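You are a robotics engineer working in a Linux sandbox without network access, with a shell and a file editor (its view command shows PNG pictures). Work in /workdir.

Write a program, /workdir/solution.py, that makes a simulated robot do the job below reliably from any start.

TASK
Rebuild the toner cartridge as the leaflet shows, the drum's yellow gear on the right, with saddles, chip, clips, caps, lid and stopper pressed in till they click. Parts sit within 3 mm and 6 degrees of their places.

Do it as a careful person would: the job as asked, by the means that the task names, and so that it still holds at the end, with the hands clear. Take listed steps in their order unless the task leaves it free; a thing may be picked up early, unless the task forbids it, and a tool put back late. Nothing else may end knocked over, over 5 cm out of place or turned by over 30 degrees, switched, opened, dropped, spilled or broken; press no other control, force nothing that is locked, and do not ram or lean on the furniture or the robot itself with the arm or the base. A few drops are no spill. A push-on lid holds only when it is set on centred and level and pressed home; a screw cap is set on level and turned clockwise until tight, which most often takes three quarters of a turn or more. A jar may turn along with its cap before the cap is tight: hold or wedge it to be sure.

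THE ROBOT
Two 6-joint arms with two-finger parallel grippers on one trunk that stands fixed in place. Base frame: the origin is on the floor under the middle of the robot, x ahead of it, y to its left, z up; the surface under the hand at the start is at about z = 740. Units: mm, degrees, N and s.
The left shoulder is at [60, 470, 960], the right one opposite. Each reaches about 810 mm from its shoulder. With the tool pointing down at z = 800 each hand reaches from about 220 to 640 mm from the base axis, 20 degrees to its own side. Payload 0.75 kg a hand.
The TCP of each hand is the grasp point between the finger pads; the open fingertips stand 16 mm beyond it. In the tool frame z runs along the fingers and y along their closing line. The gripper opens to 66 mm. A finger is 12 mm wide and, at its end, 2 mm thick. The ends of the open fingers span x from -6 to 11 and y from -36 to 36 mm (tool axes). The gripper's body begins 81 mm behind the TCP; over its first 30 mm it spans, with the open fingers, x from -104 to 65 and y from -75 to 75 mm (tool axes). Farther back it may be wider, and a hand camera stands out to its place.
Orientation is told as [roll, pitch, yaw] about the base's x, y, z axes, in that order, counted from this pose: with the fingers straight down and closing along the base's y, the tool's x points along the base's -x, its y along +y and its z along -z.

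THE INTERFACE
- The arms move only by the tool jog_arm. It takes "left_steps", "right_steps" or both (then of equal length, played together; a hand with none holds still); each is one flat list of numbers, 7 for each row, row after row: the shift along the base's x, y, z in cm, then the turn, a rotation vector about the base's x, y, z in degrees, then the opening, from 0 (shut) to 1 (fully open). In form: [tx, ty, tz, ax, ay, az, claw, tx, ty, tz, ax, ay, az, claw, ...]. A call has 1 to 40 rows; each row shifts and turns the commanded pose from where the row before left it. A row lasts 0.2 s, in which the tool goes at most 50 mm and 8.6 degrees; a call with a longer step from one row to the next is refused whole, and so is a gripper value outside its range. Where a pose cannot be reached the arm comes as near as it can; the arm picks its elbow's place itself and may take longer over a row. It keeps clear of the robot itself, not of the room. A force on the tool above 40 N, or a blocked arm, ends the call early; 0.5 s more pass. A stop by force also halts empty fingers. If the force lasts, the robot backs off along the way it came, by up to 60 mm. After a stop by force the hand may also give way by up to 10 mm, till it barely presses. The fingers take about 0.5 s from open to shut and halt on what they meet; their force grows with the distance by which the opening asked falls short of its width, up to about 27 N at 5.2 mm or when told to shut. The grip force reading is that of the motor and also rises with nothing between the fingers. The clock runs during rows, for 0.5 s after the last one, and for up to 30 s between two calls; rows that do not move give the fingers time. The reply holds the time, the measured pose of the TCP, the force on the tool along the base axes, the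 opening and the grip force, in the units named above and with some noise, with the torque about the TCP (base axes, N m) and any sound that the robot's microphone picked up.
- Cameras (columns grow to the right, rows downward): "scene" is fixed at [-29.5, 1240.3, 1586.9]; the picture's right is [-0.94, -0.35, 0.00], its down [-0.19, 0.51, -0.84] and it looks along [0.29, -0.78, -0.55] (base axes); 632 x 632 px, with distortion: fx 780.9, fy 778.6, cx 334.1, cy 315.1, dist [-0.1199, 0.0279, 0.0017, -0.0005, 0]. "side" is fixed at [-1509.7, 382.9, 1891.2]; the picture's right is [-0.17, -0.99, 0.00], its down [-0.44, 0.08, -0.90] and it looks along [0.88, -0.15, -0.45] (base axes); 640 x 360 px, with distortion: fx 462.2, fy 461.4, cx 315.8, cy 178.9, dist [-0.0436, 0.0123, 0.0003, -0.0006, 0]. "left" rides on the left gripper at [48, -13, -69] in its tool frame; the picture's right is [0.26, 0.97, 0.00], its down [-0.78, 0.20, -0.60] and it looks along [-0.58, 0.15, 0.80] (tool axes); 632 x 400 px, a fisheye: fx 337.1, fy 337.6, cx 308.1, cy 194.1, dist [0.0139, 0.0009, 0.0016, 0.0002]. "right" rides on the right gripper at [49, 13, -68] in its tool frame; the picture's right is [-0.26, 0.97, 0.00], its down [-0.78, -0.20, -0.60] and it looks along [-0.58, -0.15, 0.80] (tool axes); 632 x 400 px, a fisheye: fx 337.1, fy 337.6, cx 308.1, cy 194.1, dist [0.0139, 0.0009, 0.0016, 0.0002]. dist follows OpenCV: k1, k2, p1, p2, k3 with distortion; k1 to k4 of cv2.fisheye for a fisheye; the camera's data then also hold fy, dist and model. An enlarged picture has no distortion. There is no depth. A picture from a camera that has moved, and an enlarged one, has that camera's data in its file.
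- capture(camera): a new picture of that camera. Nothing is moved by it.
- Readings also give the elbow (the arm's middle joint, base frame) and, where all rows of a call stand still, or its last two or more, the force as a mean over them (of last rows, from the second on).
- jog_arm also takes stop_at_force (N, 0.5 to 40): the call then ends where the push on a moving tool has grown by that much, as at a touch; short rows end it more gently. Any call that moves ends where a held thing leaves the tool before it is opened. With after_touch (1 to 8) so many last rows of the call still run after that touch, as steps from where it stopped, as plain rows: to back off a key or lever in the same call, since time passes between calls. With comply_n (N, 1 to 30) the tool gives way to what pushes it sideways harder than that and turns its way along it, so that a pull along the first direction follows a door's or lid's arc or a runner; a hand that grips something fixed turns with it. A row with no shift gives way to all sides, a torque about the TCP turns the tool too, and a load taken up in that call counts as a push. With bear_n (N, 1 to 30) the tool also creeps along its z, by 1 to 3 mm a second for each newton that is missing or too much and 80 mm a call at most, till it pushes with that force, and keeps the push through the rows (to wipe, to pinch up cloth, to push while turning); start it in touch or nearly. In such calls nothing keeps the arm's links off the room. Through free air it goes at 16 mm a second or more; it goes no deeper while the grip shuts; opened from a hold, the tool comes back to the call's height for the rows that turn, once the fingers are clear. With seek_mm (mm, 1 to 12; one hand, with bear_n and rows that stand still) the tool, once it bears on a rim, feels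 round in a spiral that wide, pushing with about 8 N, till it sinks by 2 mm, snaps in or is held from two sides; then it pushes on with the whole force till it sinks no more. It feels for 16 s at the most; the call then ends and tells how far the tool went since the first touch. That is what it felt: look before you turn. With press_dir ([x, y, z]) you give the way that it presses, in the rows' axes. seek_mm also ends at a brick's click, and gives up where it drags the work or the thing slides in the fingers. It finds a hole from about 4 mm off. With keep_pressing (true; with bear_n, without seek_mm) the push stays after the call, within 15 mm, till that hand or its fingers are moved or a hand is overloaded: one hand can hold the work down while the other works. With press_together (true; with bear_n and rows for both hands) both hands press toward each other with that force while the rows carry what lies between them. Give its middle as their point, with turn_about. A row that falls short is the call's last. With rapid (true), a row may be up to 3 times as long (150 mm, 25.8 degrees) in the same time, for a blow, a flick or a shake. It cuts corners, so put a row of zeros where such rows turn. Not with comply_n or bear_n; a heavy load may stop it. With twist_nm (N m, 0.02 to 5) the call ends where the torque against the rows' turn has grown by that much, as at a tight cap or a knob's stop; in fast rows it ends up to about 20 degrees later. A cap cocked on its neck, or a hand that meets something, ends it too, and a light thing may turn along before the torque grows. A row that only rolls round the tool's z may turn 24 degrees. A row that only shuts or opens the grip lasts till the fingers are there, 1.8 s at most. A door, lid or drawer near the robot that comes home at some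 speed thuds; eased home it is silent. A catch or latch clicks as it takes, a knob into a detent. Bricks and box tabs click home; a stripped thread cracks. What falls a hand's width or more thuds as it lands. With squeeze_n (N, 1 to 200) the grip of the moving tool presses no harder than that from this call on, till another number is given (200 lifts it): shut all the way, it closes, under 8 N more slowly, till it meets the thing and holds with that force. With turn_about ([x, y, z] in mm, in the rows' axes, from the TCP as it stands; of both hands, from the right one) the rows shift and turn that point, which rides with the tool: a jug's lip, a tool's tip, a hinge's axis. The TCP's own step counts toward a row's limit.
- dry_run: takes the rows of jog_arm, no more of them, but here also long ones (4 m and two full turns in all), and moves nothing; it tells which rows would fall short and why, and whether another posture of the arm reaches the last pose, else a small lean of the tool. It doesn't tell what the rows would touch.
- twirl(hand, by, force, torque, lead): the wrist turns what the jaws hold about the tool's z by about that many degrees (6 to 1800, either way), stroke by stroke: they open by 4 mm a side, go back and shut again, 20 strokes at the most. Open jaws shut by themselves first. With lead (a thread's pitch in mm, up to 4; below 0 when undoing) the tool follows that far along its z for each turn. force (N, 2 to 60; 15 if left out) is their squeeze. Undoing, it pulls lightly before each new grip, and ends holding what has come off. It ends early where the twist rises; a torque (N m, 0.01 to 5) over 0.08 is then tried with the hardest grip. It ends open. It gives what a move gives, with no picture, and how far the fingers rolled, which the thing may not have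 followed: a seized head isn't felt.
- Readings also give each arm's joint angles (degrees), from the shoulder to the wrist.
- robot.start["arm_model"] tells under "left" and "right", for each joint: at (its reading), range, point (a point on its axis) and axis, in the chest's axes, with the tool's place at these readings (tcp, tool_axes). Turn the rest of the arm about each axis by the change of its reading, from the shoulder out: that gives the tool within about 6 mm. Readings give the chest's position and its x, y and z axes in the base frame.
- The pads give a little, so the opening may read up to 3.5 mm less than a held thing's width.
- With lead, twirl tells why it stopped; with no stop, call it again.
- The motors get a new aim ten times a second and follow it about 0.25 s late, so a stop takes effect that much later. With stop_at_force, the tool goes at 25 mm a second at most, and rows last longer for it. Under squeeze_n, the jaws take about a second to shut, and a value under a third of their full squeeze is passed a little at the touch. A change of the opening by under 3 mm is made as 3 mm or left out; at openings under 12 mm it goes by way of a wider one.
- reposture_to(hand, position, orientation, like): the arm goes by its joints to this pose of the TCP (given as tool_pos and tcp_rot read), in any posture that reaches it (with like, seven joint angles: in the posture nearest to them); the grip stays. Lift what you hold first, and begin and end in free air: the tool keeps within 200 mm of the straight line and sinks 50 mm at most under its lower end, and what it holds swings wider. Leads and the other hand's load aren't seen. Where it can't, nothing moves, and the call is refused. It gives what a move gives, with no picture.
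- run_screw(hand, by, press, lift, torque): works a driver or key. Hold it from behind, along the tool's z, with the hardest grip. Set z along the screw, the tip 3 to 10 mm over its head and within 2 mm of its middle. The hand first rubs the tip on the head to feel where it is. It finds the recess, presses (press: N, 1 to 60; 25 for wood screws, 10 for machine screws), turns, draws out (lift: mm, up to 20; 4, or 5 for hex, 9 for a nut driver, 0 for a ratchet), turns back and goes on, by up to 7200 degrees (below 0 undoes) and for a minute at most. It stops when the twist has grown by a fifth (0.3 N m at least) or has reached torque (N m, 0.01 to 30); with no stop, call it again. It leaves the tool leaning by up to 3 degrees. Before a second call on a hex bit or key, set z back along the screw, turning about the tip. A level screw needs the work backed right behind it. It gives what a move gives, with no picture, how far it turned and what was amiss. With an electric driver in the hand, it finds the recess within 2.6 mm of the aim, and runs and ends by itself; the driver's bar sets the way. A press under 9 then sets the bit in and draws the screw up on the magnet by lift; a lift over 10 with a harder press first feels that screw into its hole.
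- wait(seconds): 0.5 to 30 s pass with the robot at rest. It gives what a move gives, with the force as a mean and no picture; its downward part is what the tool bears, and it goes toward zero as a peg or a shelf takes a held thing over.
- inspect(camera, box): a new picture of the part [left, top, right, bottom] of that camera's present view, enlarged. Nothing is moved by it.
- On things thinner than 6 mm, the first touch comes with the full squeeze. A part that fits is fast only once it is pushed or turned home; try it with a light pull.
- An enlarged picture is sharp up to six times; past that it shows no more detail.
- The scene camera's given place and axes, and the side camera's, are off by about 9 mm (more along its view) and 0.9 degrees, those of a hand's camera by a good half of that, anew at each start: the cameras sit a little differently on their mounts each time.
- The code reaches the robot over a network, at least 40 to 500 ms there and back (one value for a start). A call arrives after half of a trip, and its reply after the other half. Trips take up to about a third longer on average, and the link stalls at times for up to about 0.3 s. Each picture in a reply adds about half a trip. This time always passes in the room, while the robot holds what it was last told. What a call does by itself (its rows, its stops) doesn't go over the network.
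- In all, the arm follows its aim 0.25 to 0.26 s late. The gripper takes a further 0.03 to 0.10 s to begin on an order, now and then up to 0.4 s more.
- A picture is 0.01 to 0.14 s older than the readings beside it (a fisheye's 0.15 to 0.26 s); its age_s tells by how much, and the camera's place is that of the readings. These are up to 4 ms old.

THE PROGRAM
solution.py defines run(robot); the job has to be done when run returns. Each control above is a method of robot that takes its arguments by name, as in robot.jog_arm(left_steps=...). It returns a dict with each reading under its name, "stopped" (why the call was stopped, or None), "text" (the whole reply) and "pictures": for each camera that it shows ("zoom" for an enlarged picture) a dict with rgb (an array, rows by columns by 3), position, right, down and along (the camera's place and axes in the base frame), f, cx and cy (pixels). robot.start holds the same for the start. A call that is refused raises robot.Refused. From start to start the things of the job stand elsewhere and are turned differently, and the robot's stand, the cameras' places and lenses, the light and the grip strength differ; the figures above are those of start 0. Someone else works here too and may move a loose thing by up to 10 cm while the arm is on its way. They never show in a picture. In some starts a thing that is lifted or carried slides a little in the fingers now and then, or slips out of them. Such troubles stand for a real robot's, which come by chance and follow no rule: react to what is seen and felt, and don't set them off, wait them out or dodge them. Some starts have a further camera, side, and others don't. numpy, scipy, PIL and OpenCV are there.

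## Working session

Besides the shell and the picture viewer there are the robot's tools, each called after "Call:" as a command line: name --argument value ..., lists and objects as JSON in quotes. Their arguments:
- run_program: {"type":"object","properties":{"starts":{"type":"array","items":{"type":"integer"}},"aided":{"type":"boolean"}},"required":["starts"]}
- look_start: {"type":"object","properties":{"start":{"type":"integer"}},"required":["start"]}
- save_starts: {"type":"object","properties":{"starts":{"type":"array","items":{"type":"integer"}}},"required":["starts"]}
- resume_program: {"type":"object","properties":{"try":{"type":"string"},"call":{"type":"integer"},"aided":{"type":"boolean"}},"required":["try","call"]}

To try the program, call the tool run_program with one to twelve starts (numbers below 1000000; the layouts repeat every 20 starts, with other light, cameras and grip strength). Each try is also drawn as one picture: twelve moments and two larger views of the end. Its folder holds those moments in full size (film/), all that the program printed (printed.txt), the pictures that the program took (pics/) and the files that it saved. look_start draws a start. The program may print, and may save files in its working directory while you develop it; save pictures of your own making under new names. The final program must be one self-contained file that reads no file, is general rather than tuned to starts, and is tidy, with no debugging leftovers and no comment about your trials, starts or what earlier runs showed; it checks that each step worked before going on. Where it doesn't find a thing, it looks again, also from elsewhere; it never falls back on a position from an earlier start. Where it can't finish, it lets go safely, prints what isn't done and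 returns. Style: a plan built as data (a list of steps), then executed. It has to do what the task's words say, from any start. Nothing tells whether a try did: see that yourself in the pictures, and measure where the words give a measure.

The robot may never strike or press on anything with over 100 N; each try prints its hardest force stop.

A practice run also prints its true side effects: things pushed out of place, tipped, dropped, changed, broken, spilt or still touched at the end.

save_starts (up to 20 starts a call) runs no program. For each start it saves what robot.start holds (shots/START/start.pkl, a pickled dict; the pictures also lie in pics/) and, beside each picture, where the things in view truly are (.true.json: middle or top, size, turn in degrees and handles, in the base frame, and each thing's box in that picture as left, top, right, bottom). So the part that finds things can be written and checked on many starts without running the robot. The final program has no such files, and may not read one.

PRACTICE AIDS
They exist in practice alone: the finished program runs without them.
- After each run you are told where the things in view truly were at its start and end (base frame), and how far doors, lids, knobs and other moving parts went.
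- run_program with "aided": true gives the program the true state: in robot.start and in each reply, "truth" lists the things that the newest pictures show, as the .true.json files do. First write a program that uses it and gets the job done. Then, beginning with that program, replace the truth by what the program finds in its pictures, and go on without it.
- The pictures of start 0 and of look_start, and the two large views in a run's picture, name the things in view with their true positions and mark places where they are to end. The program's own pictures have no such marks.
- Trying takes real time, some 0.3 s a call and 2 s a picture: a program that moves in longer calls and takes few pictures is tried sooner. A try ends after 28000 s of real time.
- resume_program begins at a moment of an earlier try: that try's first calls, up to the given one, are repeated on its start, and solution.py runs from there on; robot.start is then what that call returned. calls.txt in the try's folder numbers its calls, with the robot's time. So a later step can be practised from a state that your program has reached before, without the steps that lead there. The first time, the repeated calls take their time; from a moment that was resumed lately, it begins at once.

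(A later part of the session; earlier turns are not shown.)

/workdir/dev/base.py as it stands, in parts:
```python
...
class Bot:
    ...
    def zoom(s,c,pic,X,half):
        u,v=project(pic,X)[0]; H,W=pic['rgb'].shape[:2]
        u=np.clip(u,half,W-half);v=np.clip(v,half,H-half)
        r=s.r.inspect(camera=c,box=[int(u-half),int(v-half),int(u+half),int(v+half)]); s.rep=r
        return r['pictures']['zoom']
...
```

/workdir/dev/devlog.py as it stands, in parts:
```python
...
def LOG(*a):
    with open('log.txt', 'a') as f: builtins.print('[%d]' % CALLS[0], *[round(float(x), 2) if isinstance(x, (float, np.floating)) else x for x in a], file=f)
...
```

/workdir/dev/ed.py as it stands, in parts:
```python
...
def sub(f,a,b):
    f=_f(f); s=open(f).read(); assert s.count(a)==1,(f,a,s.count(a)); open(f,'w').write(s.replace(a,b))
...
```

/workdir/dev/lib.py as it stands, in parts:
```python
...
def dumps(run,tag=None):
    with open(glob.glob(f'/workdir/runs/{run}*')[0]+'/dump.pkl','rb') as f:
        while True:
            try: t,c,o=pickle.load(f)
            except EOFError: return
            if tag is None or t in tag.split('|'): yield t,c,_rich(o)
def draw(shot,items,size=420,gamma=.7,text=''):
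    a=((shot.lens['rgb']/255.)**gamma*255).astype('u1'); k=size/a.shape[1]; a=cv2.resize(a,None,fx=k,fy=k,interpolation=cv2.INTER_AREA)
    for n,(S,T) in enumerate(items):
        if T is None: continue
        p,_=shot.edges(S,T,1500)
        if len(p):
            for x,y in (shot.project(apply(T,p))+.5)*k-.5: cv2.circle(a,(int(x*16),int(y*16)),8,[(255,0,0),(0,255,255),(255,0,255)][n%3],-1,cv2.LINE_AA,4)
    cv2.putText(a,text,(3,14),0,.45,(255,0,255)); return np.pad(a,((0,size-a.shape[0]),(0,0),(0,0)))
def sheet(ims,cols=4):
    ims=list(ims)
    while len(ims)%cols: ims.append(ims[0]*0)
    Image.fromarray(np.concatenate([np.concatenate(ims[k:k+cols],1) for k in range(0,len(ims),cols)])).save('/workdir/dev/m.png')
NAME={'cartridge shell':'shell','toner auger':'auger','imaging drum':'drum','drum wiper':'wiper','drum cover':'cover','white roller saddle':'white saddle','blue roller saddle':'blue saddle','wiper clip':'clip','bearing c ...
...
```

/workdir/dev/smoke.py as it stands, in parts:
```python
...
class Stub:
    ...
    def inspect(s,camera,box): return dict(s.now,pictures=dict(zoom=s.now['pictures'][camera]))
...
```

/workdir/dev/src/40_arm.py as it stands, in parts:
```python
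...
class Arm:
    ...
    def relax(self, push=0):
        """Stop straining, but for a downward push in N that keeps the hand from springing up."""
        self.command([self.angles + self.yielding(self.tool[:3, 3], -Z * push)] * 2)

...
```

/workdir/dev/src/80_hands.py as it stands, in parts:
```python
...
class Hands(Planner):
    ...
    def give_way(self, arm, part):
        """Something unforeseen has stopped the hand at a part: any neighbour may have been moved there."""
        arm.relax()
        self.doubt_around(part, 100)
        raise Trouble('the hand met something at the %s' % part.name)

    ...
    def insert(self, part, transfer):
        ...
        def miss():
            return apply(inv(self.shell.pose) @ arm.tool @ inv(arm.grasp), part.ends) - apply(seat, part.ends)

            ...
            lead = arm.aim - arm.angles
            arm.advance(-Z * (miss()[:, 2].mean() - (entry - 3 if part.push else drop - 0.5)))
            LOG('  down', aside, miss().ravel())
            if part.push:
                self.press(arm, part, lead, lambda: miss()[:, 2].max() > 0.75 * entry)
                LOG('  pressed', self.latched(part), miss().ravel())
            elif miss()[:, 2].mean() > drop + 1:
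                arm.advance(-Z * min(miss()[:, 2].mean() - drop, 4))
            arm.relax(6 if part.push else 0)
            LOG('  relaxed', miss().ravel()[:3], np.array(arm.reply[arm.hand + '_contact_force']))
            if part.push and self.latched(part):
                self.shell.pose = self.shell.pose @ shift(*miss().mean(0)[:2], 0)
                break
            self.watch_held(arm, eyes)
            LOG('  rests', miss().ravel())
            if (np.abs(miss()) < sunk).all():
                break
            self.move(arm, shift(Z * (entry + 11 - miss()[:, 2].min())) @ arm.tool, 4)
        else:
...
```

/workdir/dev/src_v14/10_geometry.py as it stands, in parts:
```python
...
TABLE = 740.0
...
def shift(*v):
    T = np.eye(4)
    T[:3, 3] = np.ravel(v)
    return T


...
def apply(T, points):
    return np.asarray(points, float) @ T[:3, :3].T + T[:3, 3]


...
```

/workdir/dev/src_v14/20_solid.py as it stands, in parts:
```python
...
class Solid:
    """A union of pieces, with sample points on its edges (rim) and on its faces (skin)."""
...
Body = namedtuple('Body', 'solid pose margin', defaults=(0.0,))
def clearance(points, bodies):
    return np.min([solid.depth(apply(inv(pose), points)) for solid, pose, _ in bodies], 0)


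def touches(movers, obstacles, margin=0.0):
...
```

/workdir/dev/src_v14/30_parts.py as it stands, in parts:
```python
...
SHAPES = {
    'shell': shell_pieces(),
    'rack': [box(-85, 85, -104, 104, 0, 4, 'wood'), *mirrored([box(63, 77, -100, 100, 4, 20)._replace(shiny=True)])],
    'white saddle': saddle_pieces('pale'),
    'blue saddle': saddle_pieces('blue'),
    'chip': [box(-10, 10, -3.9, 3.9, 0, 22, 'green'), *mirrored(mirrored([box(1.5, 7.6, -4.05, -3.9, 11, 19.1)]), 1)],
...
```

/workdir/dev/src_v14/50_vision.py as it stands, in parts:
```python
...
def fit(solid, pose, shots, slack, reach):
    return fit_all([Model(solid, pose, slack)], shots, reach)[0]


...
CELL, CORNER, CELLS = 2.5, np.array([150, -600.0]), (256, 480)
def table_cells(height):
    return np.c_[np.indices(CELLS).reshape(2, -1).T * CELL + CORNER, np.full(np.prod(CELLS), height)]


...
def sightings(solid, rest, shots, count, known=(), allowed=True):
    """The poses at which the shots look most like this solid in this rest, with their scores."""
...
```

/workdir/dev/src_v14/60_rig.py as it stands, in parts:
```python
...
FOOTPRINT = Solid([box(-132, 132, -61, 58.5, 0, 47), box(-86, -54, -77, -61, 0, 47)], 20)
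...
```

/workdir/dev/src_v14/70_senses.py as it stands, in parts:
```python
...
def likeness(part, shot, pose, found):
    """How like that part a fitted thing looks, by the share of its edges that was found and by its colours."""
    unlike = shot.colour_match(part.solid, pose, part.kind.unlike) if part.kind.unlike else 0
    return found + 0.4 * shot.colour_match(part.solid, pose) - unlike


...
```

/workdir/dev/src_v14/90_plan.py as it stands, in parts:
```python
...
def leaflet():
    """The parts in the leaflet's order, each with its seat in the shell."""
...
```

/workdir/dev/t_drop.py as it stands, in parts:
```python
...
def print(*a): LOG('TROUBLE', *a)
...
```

View /workdir/dev/m.png

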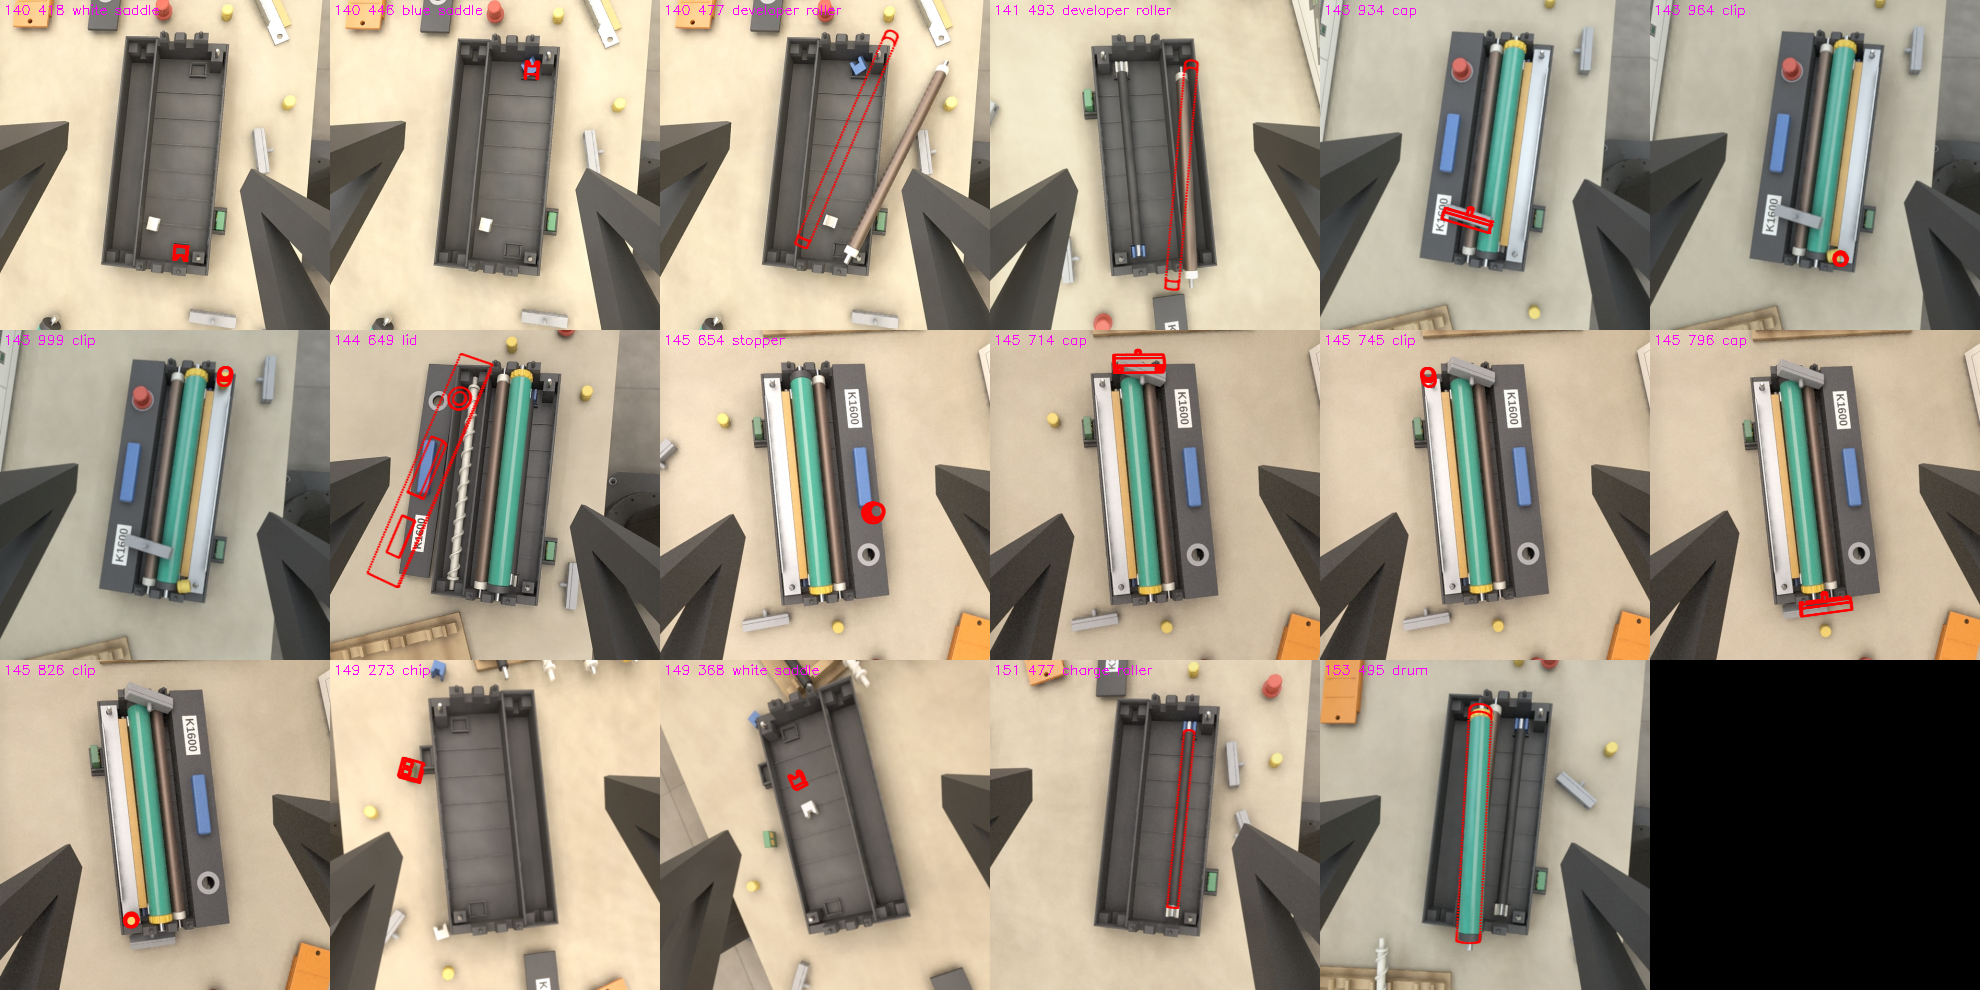

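```bash
cd /workdir; for s in 143 144 145; do echo == $s; grep -v "fits\|matches" runs/063_start$s/log.txt | grep -B9 -A8 "SAID.*left the tool" | cut -c1-140; done; grep -v "fits\|matches" runs/063_start143/log.txt | grep -B9 -A3 "TROUBLE.*shell is not" | cut -c1-140;  grep -v "fits\|matches" runs/063_start140/log.txt | grep -B9 -A3 "TROUBLE.*met some" | cut -c1-140
```

```text
== 143
[483]     approach 1 0.36
[484]   down (0, 0) [0.72 0.69 2.95 0.72 0.69 2.95]
[485]     press 4 [-0.24  0.29 -2.29] [-1.4  1.4  3.8] 13.1
[486]     press 8 [-0.11  0.18 -2.49] [-2.3  2.5  9.4] 13.1
[487]     press 12 [-0.05  0.06 -2.68] [ 1.1 -1.5 13.1] 13.1
[488]     SAID ['heard: snap']
[488]     press 16 [ 0.04  0.59 -3.8 ] [-1.4  1.5 15.6] 13.1
[488]   pressed True [ 0.12  0.67 -0.83  0.12  0.67 -0.83]
[489]   relaxed [-0.22  0.18 -0.58] [ 2.9 -4.   4.4]
[493]     SAID ['stopped in row 6 (left hand): the held thing left the tool; the commanded pose is now the measured one']
[493] TROUBLE fit the blue saddle: the left arm was stopped: stopped in row 6 (left hand): the held thing left the tool; the commanded pose 
[499] find shell 0.35 [-1.09 17.9  -0.37 -0.15 -0.52 -1.01]
[519] find shell 0.65 [-4.16 -5.79  0.25 -0.24  0.39 -1.36]
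[519] plan charge roller 0.03 L(458,292,up2)0°w12=0.0 L(397,19,up2)0°w12=0.0
[523]   last look charge roller 1.35 [ 0.26 -0.19 -1.05  0.01  0.    0.05]
[523]   take charge roller left 24 [ 0.26 -0.19 -1.05  0.01  0.    0.05]
[525]     approach 2 0.51
[527]     close in 0.16 [ 0.95 -0.27  0.16]
[528]     gripped 10.8 12 [ 0.94 -0.38 -0.04  0.05 -0.04  0.06]
[530]     in hand charge roller 0.96 [-0.18  0.23 -0.02  0.03 -0.3   0.09] 10.8 True
[531]     SAID ['stopped in row 26 (left hand): the held thing left the tool; the commanded pose is now the measured one']
[531] TROUBLE fit the charge roller: the left arm was stopped: stopped in row 26 (left hand): the held thing left the tool; the commanded po
[540] find shell 0.61 [ 0.37  0.91  0.05 -0.08  0.04 -0.08]
[542]   recognise charge roller 0.2 0.2 [473.4  256.76 762.  ] [ 0. -0.  1.] -39
[556] candidate charge roller 1.62 [469.33 251.21 762.02]
[558]   recognise charge roller 1.19 1.19 [469.06 251.69 762.02] [-0. -0.  1.] 125
[558] background {-280: 750, -250: 670, -220: 650, -190: 650, -160: 650, -130: 650, -100: 650, -70: 650, -40: 650, -10: 650, 20: 650, 50: 65
[558] plan charge roller 0.53 L(469,251,up2)0°w12=0.3 L(397,20,up2)0°w12=0.3
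[560]   last look charge roller 1.09 [ 0.79 -1.95 -0.39 -0.05 -0.04 -0.51]
== 144
[433]     approach 3 0.39
[434]   down (0, 0) [-0.15 -0.15  2.31 -0.15 -0.15  2.31]
[435]     press 4 [-0.16 -0.21 -1.1 ] [-4.7  6.9  6.8] 13.3
[436]     press 8 [-0.09 -0.34 -1.24] [ 0.6  1.4 10.9] 13.3
[437]     press 12 [-0.02 -0.24 -1.43] [ 1.1 -0.2 12. ] 13.3
[438]     SAID ['heard: snap']
[438]     press 16 [ 0.26  0.17 -2.45] [ 1.6 -1.1 14.6] 13.3
[438]   pressed True [-0.31  0.09 -0.15 -0.31  0.09 -0.15]
[439]   relaxed [-0.32 -0.08 -0.17] [ 4.6 -5.8  1.9]
[441]     SAID ['stopped in row 8 (left hand): the held thing left the tool; the commanded pose is now the measured one']
[441] TROUBLE fit the blue saddle: the left arm was stopped: stopped in row 8 (left hand): the held thing left the tool; the commanded pose 
[447] find shell 0.71 [-3.59  9.37 -0.12  0.07 -0.13 -1.23]
[447] plan charge roller 0.02 L(443,252,up2)0°w12=0.0 L(384,13,up2)0°w12=0.0
[451]   last look charge roller 1.38 [-0.53 -0.14  0.72  0.01  0.01  0.06]
[451]   take charge roller left 24 [-0.53 -0.14  0.72  0.01  0.01  0.06]
[452]     approach 1 0.42
[453]     close in 0.27 [-0.62  0.44  0.27]
[454]     gripped 10.9 12 [-0.75  0.87 -0.03 -0.02 -0.02  0.07]
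== 145
[294]     approach 3 0.13
[295]   down (0, 0) [ 0.16 -0.39  1.23  0.16 -0.39  1.23]
[296]     press 4 [ 0.77  0.77 -0.24] [ 0.2 -2.2  6.8] 13.1
[297]     press 8 [ 1.13  1.03 -0.43] [0.  0.  8.1] 13.1
[298]     press 12 [ 1.12  1.03 -0.72] [ 0.4  0.4 13.4] 13.1
[299]     SAID ['heard: snap']
[299]     press 16 [ 0.88  0.76 -1.68] [-3.3 -2.3 15.1] 13.1
[299]   pressed True [-0.63  0.5  -0.44 -0.63  0.5  -0.44]
[300]   relaxed [-0.62  0.39 -0.08] [3.1 5.4 4. ]
[302]     SAID ['stopped in row 6 (right hand): the held thing left the tool; the commanded pose is now the measured one']
[302] TROUBLE fit the white saddle: the right arm was stopped: stopped in row 6 (right hand): the held thing left the tool; the commanded po
[308] find shell 0.7 [-1.62 -1.96  0.36 -0.13 -0.14  0.56]
[308] plan blue saddle 5.78 L(289,-54,up0)45°w14=3.2 L(378,-132,up2)45°w14=2.6
[313]   last look blue saddle 1.23 [-0.29 -0.43  0.55  0.06 -0.   -0.63]
[313]   take blue saddle left 26 [-0.06 -0.44  0.57  0.06 -0.   -0.63]
[315]     approach 2 0.9
[316]     close in -0.04 [-0.05 -0.68  0.63]
[317]     gripped 13.1 14 [-0.02 -0.84  0.56  0.17  0.19 -0.12]
[295]     gripped 19.0 20 [-0.76 -0.97 -1.33 -0.13 -0.18  0.08]
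[297]     in hand chip 0.85 [-0.17  0.24 -0.45  0.29 -1.05  0.33] 19.0 True
[300]     shell [ 0.5   1.04 -0.27  0.04  0.   -0.02]
[300]     in hand chip 0.89 [ 0.06 -0.01 -0.1   0.11 -0.28 -0.08] 19.0 True
[300]     joint 0.02 0.87 [ 0.6   1.02 -0.41  0.06  0.01  0.03]
[304]     observer True  [1.33]
[307]     shell [ 0.67  1.02 -0.23  0.03  0.    0.1 ] [ 1.28  0.56 -0.01 -0.   -0.   -0.12]
[307]     in hand chip 0.75 [-0.1   0.05  0.1   0.27 -0.19  0.02] 19.0 True
[307]     joint 0.01 0.86 [ 0.72  0.97 -0.36  0.04  0.01  0.1 ]
[307] TROUBLE fit the chip: the shell is not where it was
[312]     in hand chip 0.88 [-0.07  0.02  0.27 -0.02 -0.35 -0.09] 19.0 True
[313]     approach 1 2.56
[314]     close in 0.62 [-0.73  2.24  0.62]
[175]     in hand white saddle 0.91 [-0.19  0.19 -0.13 -0.07  1.73  0.01] 13.2 True
[178]     in hand white saddle 0.92 [ 0.2  -0.04 -0.29  0.12 -2.04  0.11] 13.2 True
[179]     approach 1 0.58
[180]     close in 0.7 [-0.28 -0.88  0.7 ]
[183] plan blue saddle 6.33 L(405,64,up0)0°w14=0.1 L(376,207,up0)0°w14=0.3 L(376,207,up0)45°w14=1.9 L(377,-78,up2)45°w14=2.6
[185]   last look blue saddle 1.3 [-0.16  0.59 -0.62  0.01 -0.02  0.09]
[185]   take blue saddle left 26 [-0.17  0.59 -0.62  0.01 -0.02  0.09]
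[189]     approach 4 0.88
[190]     close in 10.09 [ 0.46 -0.95 10.09]
[191] TROUBLE fit the chip: the hand met something at the blue saddle
[198] find shell 0.7 [ 1.24 -0.62  0.11  0.19  0.06  0.05]
[200]   recognise blue saddle 1.38 0.49 [408.2   72.94 745.37] [ 1. -0.  0.] -80
[200] background {-260: 750, -220: 730, -190: 750, -80: 690, -50: 690, -20: 690, 10: 690, 40: 690, 80: 690, 110: 710, 140: 730, 200: 730, 23
```

```bash
cd /workdir; cat > solution.py <<'E'
def run(robot):
    import numpy as np
    def show(r): print(r['left_finger_gap'], r['left_grip_force'], r['left_tool_pos'], r['left_contact_force'], r['stopped'])
    r = robot.start; show(r)
    robot.inspect(camera='left', box=[250, 130, 400, 280])
    show(robot.wait(seconds=1))
    robot.inspect(camera='left', box=[250, 130, 400, 280])
    print(r['text'][-600:])
E
```

```text
(no output)
```

Call:
resume_program --try "063_start144" --call 440

```text
start 144: the program ran to its end; ended at 1554 s after 3 calls; force stops 0; side effects: tc shell is still touched; picture: runs/064_start144/film.png
truly, at the start (base frame, mm): cartridge shell middle [548.0, -11.0, 763.0], turned -90.0 degrees; charge roller middle [445.0, 256.0, 762.0], turned -69.0 degrees; toner auger middle [494.0, 274.0, 763.0], turned -69.0 degrees; developer roller middle [543.0, 292.0, 763.0], turned -69.0 degrees; imaging drum middle [591.0, 311.0, 768.0], turned -69.0 degrees; drum wiper middle [421.0, -317.0, 746.0], turned -96.0 degrees; drum cover middle [704.0, -394.0, 745.0], turned -138.0 degrees; white roller saddle middle [430.0, 85.0, 746.0], turned -15.0 degrees; wiper clip middle [425.0, -26.0, 746.0], turned -22.0 degrees; bearing cap middle [344.0, 110.0, 746.0], turned -43.0 degrees; blue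 roller saddle middle [388.0, 33.0, 746.0], turned -7.0 degrees; wiper clip middle [445.0, -107.0, 746.0], turned 63.0 degrees; bearing cap middle [394.0, -104.0, 746.0], turned -85.0 degrees; counter chip middle [372.0, -11.0, 744.0], turned -129.0 degrees; hopper lid middle [497.0, -297.0, 750.0], turned 84.0 degrees; hopper stopper middle [354.0, -185.0, 750.0], turned -89.0 degrees
truly, at the end (base frame, mm): cartridge shell middle [409.0, 4.0, 763.0], turned -90.0 degrees; charge roller middle [445.0, 256.0, 762.0], turned -69.0 degrees; toner auger middle [494.0, 274.0, 763.0], turned -69.0 degrees; developer roller middle [543.0, 292.0, 763.0], turned -69.0 degrees; imaging drum middle [591.0, 311.0, 768.0], turned -69.0 degrees; drum wiper middle [421.0, -317.0, 746.0], turned -96.0 degrees; drum cover middle [704.0, -394.0, 745.0], turned -138.0 degrees; white roller saddle middle [391.0, 112.0, 751.0], turned -90.0 degrees; wiper clip middle [418.0, -162.0, 746.0], turned -26.0 degrees; bearing cap middle [325.0, 120.0, 746.0], turned 0.0 degrees; blue roller saddle middle [391.0, -104.0, 751.0], turned 90.0 degrees; wiper clip middle [324.0, -105.0, 746.0], turned 59.0 degrees; bearing cap middle [357.0, -269.0, 746.0], turned -45.0 degrees; counter chip middle [350.0, 74.0, 755.0], turned 90.0 degrees; hopper lid middle [497.0, -297.0, 750.0], turned 84.0 degrees; hopper stopper middle [354.0, -185.0, 750.0], turned -89.0 degrees
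19.5 8.4 [380.1, -88.9, 752.0] [1.7, -2.0, 2.2] None
19.5 8.2 [380.1, -88.8, 752.0] [2.0, -1.1, 1.1] None
force: 8.4
left_joint angles: [53.0, 57.5, 0.0, 67.4, 53.8, 30.0, 96.0]
left_elbow: [231.0, 241.9, 1070.9]
right_tool_pos: [337.0, -182.7, 877.9]
right_tcp_rot: [-10.5, -17.7, 80.9]
right_contact_force: [0.9, 0.7, -0.5]
right_mean force: [1.64, 0.81, -0.79]
right_ft_torque: [-0.05, 0.02, 0.08]
right_finger_gap: 65.9
right_grip_force: 0.1
right_joint angles: [45.3, 6.7, 0.0, 121.6, 2.8, 31.3, -36.1]
right_elbow: [126.1, -403.1, 1251.2]
left joints allow a turn about the tool's z of: [270.0, -80.0]
chest position: [0.1, -0.1, 960.1]
chest axes: [[1.0, 0.0, 0.0], [0.0, 1.0, 0.0], [0.0, 0.0, 1.0]]
```

```bash
cd /workdir; python3 - <<'E'
import cv2,glob,numpy as np
fs=sorted(glob.glob('/workdir/runs/064_start144/pics/*zoom.png')); print(fs)
ims=[cv2.resize(cv2.imread(f),(700,700)) for f in fs[-2:]]
ims=[(255*(i/255.)**.6).astype('u1') for i in ims]
cv2.imwrite('/workdir/dev/m.png',np.hstack(ims))
E
grep "plan blue" runs/063_start144/log.txt runs/063_start143/log.txt;  grep "plan white" runs/063_start145/log.txt
```

```text
['/workdir/runs/064_start144/pics/495_zoom.png', '/workdir/runs/064_start144/pics/497_zoom.png']
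runs/063_start144/log.txt:[187] plan blue saddle 6.22 L(393,30,up0)0°w14=0.1 L(399,186,up0)0°w14=0.3 L(399,186,up0)45°w14=1.9 L(391,-108,up2)45°w14=2.5
runs/063_start144/log.txt:[387] plan blue saddle 6.18 L(399,187,up0)0°w14=0.1 L(372,185,up0)0°w14=0.2 L(372,185,up0)45°w14=1.9 L(388,-105,up2)45°w14=2.5
runs/063_start144/log.txt:[410] plan blue saddle 4.26 L(372,183,up0)45°w14=1.8 L(388,-105,up2)45°w14=2.5
runs/063_start143/log.txt:[186] plan blue saddle 5.16 L(426,138,up2)0°w14=0.0 L(414,180,up2)0°w14=0.2 L(414,180,up2)38°w14=0.9 L(393,-108,up2)38°w14=2.6
runs/063_start143/log.txt:[463] plan blue saddle 3.49 L(414,179,up2)38°w14=0.7 L(397,-112,up2)38°w14=2.7
[246] plan white saddle 6.3 L(263,88,up0)8°w14=0.1 L(214,-45,up0)8°w14=0.3 R(214,-45,up0)45°w14=1.9 R(380,86,up2)45°w14=2.6
[268] plan white saddle 4.3 R(212,-44,up0)45°w14=1.7 R(380,86,up2)45°w14=2.6
```

View /workdir/dev/m.png

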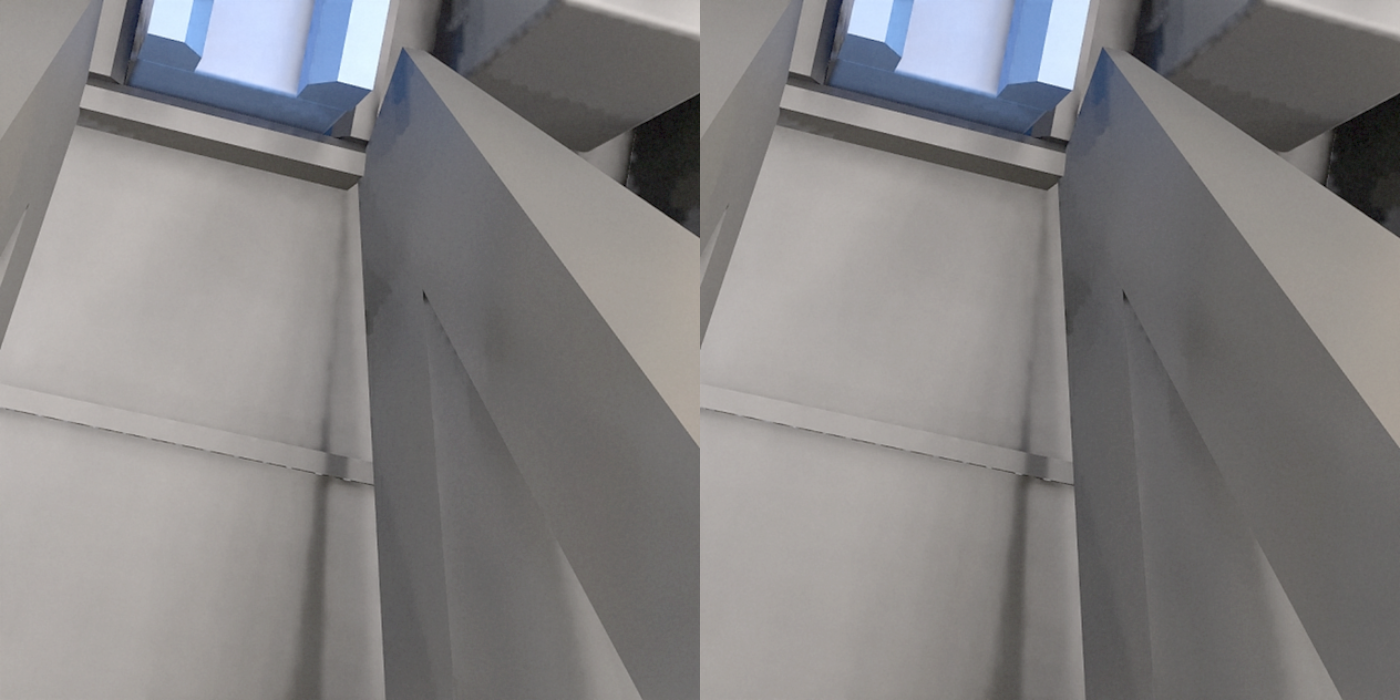

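```bash
cd /workdir; cp dev/src_v14/40_arm.py dev/src/40_arm.py; python3 - <<'E'
exec(open('/workdir/dev/ed.py').read())
sub('80','''            arm.relax(6 if part.push else 0)
            LOG('  relaxed', miss().ravel()[:3], np.array(arm.reply[arm.hand + '_contact_force']))
''','''            arm.relax()
''')
E
diff -r dev/src_v14 dev/src; export OMP_NUM_THREADS=1 OPENBLAS_NUM_THREADS=1; python3 dev/vd.py 063_start143 'shell|hand' 296 330; W=150 dev/sh.sh 063_start143 296 365; grep "^\[30[0-7]\].*fits" runs/063_start143/log.txt
```

```text
diff -r dev/src_v14/80_hands.py dev/src/80_hands.py
286,287c286,287
<     def push_home(self, part):
<         """Press on a part that stands in its place with the shut fingertips of the hand that reaches it best."""
---
>     def push_home(self, part, yaws):
>         """Press on a part that stands in its place with the shut fingertips, turned whichever of these ways is easiest."""
291c291
<         holds = [(arm, lean, yaw @ turn(np.r_[lean, 0]) @ DOWN) for arm in self.arms for yaw in about(Z, 90)
---
>         holds = [(arm, lean, yaw @ turn(np.r_[lean, 0]) @ DOWN) for arm in self.arms for yaw in yaws
312,313c312,313
<         for other in nearest:
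<             self.push_home(other)
---
>         for other, yaws in product(nearest, (TWICE, turn(Z * 90) @ TWICE)):
>             self.push_home(other, yaws)
[297] in hand chip 0.85 [-0.17 0.24 -0.45 0.29 -1.05 0.33] 19.0 True
[300] shell [0.5 1.04 -0.27 0.04 0. -0.02]
[300] in hand chip 0.89 [0.06 -0.01 -0.1 0.11 -0.28 -0.08] 19.0 True
[300] joint 0.02 0.87 [0.6 1.02 -0.41 0.06 0.01 0.03]
[304] observer True [1.33]
[307] shell [0.67 1.02 -0.23 0.03 0. 0.1 ] [1.28 0.56 -0.01 -0. -0. -0.12]
[307] in hand chip 0.75 [-0.1 0.05 0.1 0.27 -0.19 0.02] 19.0 True
[307] joint 0.01 0.86 [0.72 0.97 -0.36 0.04 0.01 0.1 ]
[307] TROUBLE fit the chip: the shell is not where it was
[312] in hand chip 0.88 [-0.07 0.02 0.27 -0.02 -0.35 -0.09] 19.0 True
[313] approach 1 2.56
[314] close in 0.62 [-0.73 2.24 0.62]
[319] find shell 0.14 [-13.31 -18.71 10.34 -2.95 5.67 0.81]
[340] find shell 0.65 [-16.17 -5.79 -0.34 -0.3 0.56 -1.7 ]
[342] recognise chip 1.19 0.26 [322.87 -11.33 751. ] [-0. 0. 1.] 67
[342] background {-280: 750, -250: 670, -220: 650, -190: 650, -160: 650, -130: 650, -100: 650, -70: 650, -40: 650, -10: 650, 20: 650, 50: 650, 80: 650
[342] plan lid 2.38 R(508,-307,up2)0°w14=0.1 R(504,-315,up2)0°w14=0.2 R(504,-315,up2)15°w14=0.3 R(459,0,up2)15°w14=0.3
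[344] last look lid 1.29 [0.41 -0.29 1.32 0.09 0.18 -0.06]
[344] take lid right 26 [0.5 -0.34 1.31 0.09 0.18 -0.06]
[345] approach 1 0.51
[346] close in 0.63 [-0.31 -0.92 0.63]
[347] gripped 13.1 14 [-0.51 -1.14 0.43 0.07 0.04 -0.23]
[350] in hand lid 0.8 [-0.56 0.09 0.07 0.3 0.01 -0.15] 13.1 True
[354] in hand lid 0.87 [-0.82 -0.04 0.53 0.24 -0.01 0.21] 13.1 True
[355] approach 1 0.85
[358] close in 1.69 [1.82 0.34 1.69]
[361] bring shell 0.04 [490.71 -35.3 740. ] [421. 0. 740.]
[364] last look shell 1.19 [2.19 1.35 0.75 0.1 0.08 -0.11]
[364] take shell right 14.7 [2.21 1.42 0.82 0.1 0.08 -0.11]
[300]       fits [0.02 0.03 0.04]
[300]       fits [0.03 0.03 0.02 0.02 0.02 0.02 0.02]
[300]       fits [0.89]
[300]       fits route 820.0 0.0 0 0
[307]       fits [0.03 0.05 0.04]
[307]       fits [0.03 0.03 0.02 0.02 0.03 0.02 0.02]
[307]       fits [0.   0.01 0.01]
[307]       fits [0. 0. 0. 0. 0. 0. 0.]
[307]       fits [0.75]
```

View /workdir/dev/m.png

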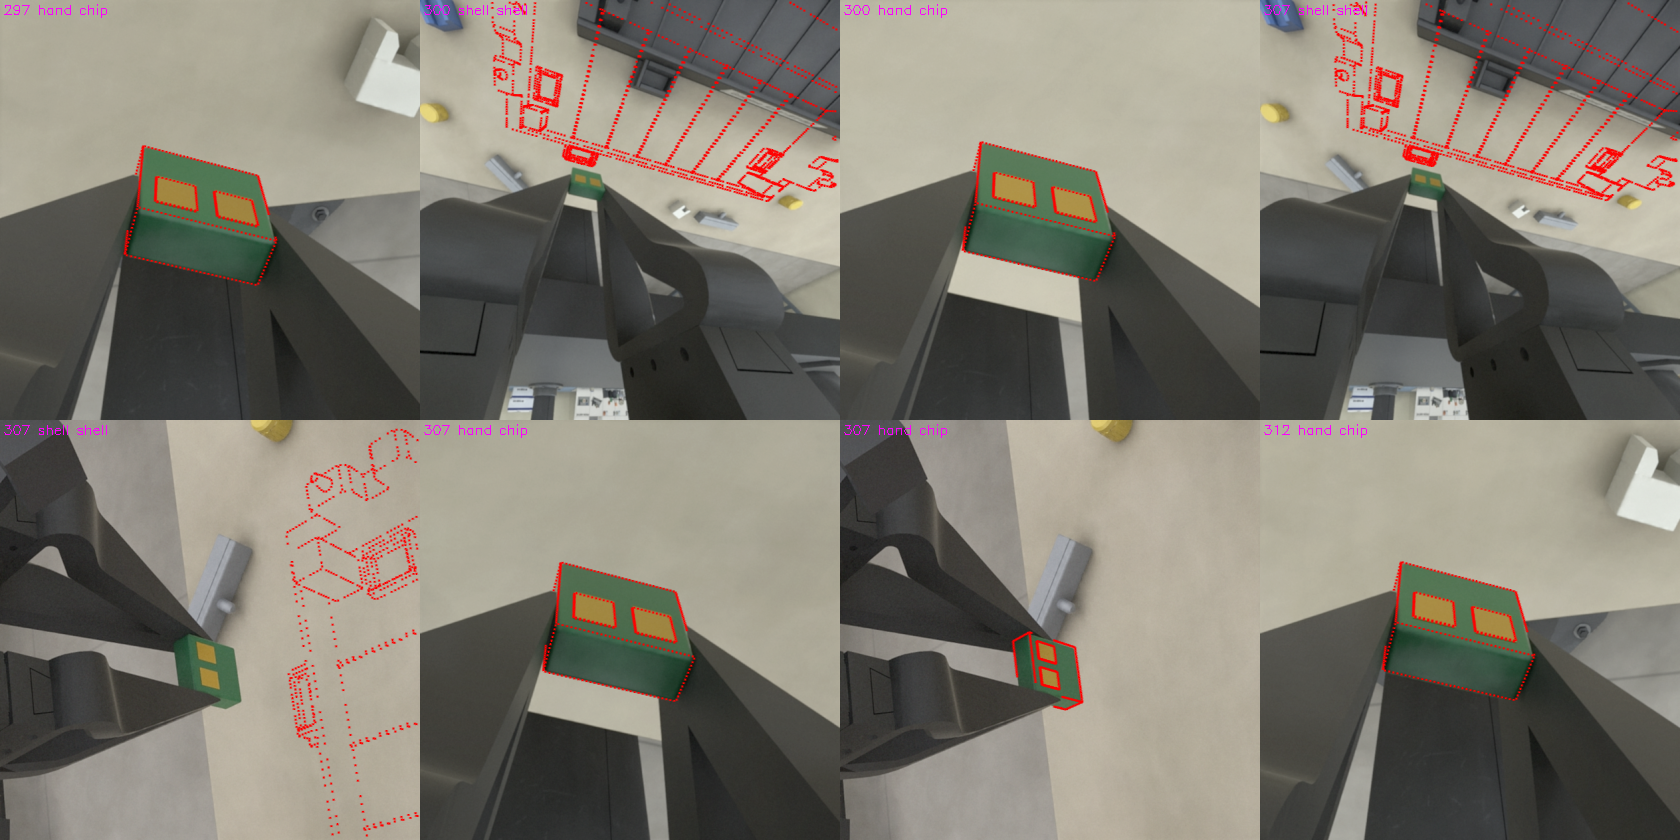

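```bash
cd /workdir; cat > dev/t_ds.py <<'E'
exec(open('/workdir/dev/lib.py').read())
def LOG(*a): pass
def cases():
    for d in sorted(glob.glob('/workdir/runs/063*')):
        for t,c,(k,fitted,sp,last,pose,shots,close,tr) in dumps(d.split('/')[-1],'drop'):
            P=leaflet(); part=P[k]
            shell=Body(Solid(SHAPES['shell']+[p._replace(a=apply(o.seat,p.a),b=apply(o.seat,p.b)) for o,f in zip(P,fitted) if f for p in o.solid.pieces],1.5),sp)
            for s in shots+close: s.screens=[b._replace(solid=shell.solid) if len(b.solid.pieces)>30 else b for b in s.screens]
            yield d[-3:]+'_%d'%c,part,shell,pose,shots,close,[t for t in tr or [] if NAME.get(t['name'],t['name'])==part.name]
def search(part,shell,shots):
    kind,solid=part.kind,part.solid
    allowed=(clearance(table_cells(TABLE+2),[Body(FOOTPRINT,shell.pose)])<30).reshape(CELLS)
    poses=[shell.pose@part.seat]+[pose for rest,h in product(kind.rests[:2-kind.long],(4,16,28,40)) for _,pose in sightings(solid,shift(Z*h)@rest,shots,2,(),allowed)]
    out=[]
    for pose in poses:
        for reach in (8,3): pose,found=fit(solid,pose,shots,(6,6,8,8,8,8),reach)
        if not touches([Body(solid,pose)],[shell],-3): out.append((np.mean([likeness(part,s,pose,found) for s in shots]),pose))
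    return sorted(out,key=lambda r:-r[0])
if __name__=='__main__':
    ims=[]
    for name,part,shell,pose,shots,close,tr in cases():
        t=time.time(); res=search(part,shell,shots)
        print(name,part.name,'%.1fs'%(time.time()-t),[(np.array(x['centre']),x.get('tilt')) for x in tr],*['%.2f %s'%(s,apply(p,part.solid.middle).round()) for s,p in res[:3]],sep=' | ')
        if res: ims+=[draw(s,[(part.solid,res[0][1])],330,text=name) for s in shots]
    sheet(ims,6)
E
export OMP_NUM_THREADS=1 OPENBLAS_NUM_THREADS=1; python3 dev/t_ds.py
```

```text
140_418 | white saddle | 3.4s | [(array([413., 111., 751.]), 90)] | 0.77 [411. 111. 750.] | 0.77 [411. 111. 750.] | 0.72 [411. 112. 753.]
140_446 | blue saddle | 2.9s | [(array([378., -81., 755.]), 57)] | 0.87 [382. -75. 759.] | 0.82 [380. -76. 754.] | 0.81 [379. -61. 786.]
140_477 | developer roller | 4.8s | [(array([326.,  27., 762.]), 13)] | 1.16 [327.  28. 761.] | 0.58 [334.  24. 781.] | 0.57 [329.  36. 764.]
141_493 | developer roller | 4.5s | [(array([443., -34., 766.]), 146)] | 0.82 [450. -40. 776.] | 0.70 [452. -30. 782.] | 0.70 [451. -30. 777.]
143_934 | cap | 4.6s | [(array([439.,  88., 790.]), 9), (array([ 326., -121.,  746.]), 90)] | 0.89 [437.  91. 792.] | 0.71 [ 328. -110.  758.] | 0.70 [ 326. -111.  760.]
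143_964 | clip | 3.3s | [(array([397., 127., 778.]), 95), (array([ 370., -184.,  746.]), 0)] | 0.80 [392. 130. 776.] | 0.79 [395. 130. 782.] | 0.79 [394. 130. 779.]
143_999 | clip | 3.7s | [(array([397., 127., 778.]), 95), (array([375., -98., 780.]), 0)] | 1.09 [373. -96. 780.] | 1.08 [373. -96. 780.] | 0.80 [395. 130. 782.]
144_649 | lid | 6.5s | [(array([504.,  -2., 750.]), 0)] | 1.00 [501.  -4. 751.] | 1.00 [501.  -4. 751.] | 0.53 [498.   4. 772.]
145_654 | stopper | 3.7s | [(array([ 454., -238.,  750.]), 180)] | 0.37 [ 405. -139.  796.] | 0.35 [ 413. -144.  791.] | 0.27 [301.  60. 746.]
145_714 | cap | 4.2s | [(array([401.,  94., 786.]), 88), (array([ 329., -166.,  746.]), 90)] | 0.90 [402.  93. 792.] | 0.87 [ 325. -175.  751.] | 0.87 [ 325. -175.  751.]
145_745 | clip | 2.9s | [(array([-385.,  884.,    6.]), 90), (array([ 411., -185.,  746.]), 0)] | 0.94 [ 407. -194.  750.] | 0.90 [ 407. -194.  749.] | 0.69 [ 392. -140.  795.]
145_796 | cap | 4.2s | [(array([401.,  95., 786.]), 88), (array([ 386., -159.,  751.]), 52)] | 0.91 [402.  94. 791.] | 0.72 [ 383. -177.  749.] | 0.71 [ 382. -173.  755.]
145_826 | clip | 2.9s | [(array([-385.,  884.,    6.]), 90), (array([ 365., -131.,  780.]), 0)] | 0.98 [ 360. -136.  779.] | 0.98 [ 360. -136.  779.] | 0.98 [ 360. -136.  779.]
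149_273 | chip | 3.1s | [(array([324.,  45., 751.]), 0)] | 0.93 [320.  46. 751.] | 0.62 [344.  25. 773.] | 0.61 [320.  41. 765.]
149_368 | white saddle | 2.8s | [(array([385.,  57., 750.]), 90)] | 1.10 [380.  56. 750.] | 0.79 [380.  57. 754.] | 0.69 [489. 152. 761.]
151_477 | charge roller | 3.3s | [(array([379.,  20., 756.]), 11)] | 1.07 [376.  21. 757.] | 0.73 [361.  19. 783.] | 0.71 [395.  27. 763.]
153_495 | drum | 4.2s | [(array([415.,  17., 787.]), 10)] | 1.18 [414.  18. 788.] | 1.16 [414.  18. 788.] | 1.15 [414.  18. 788.]
```

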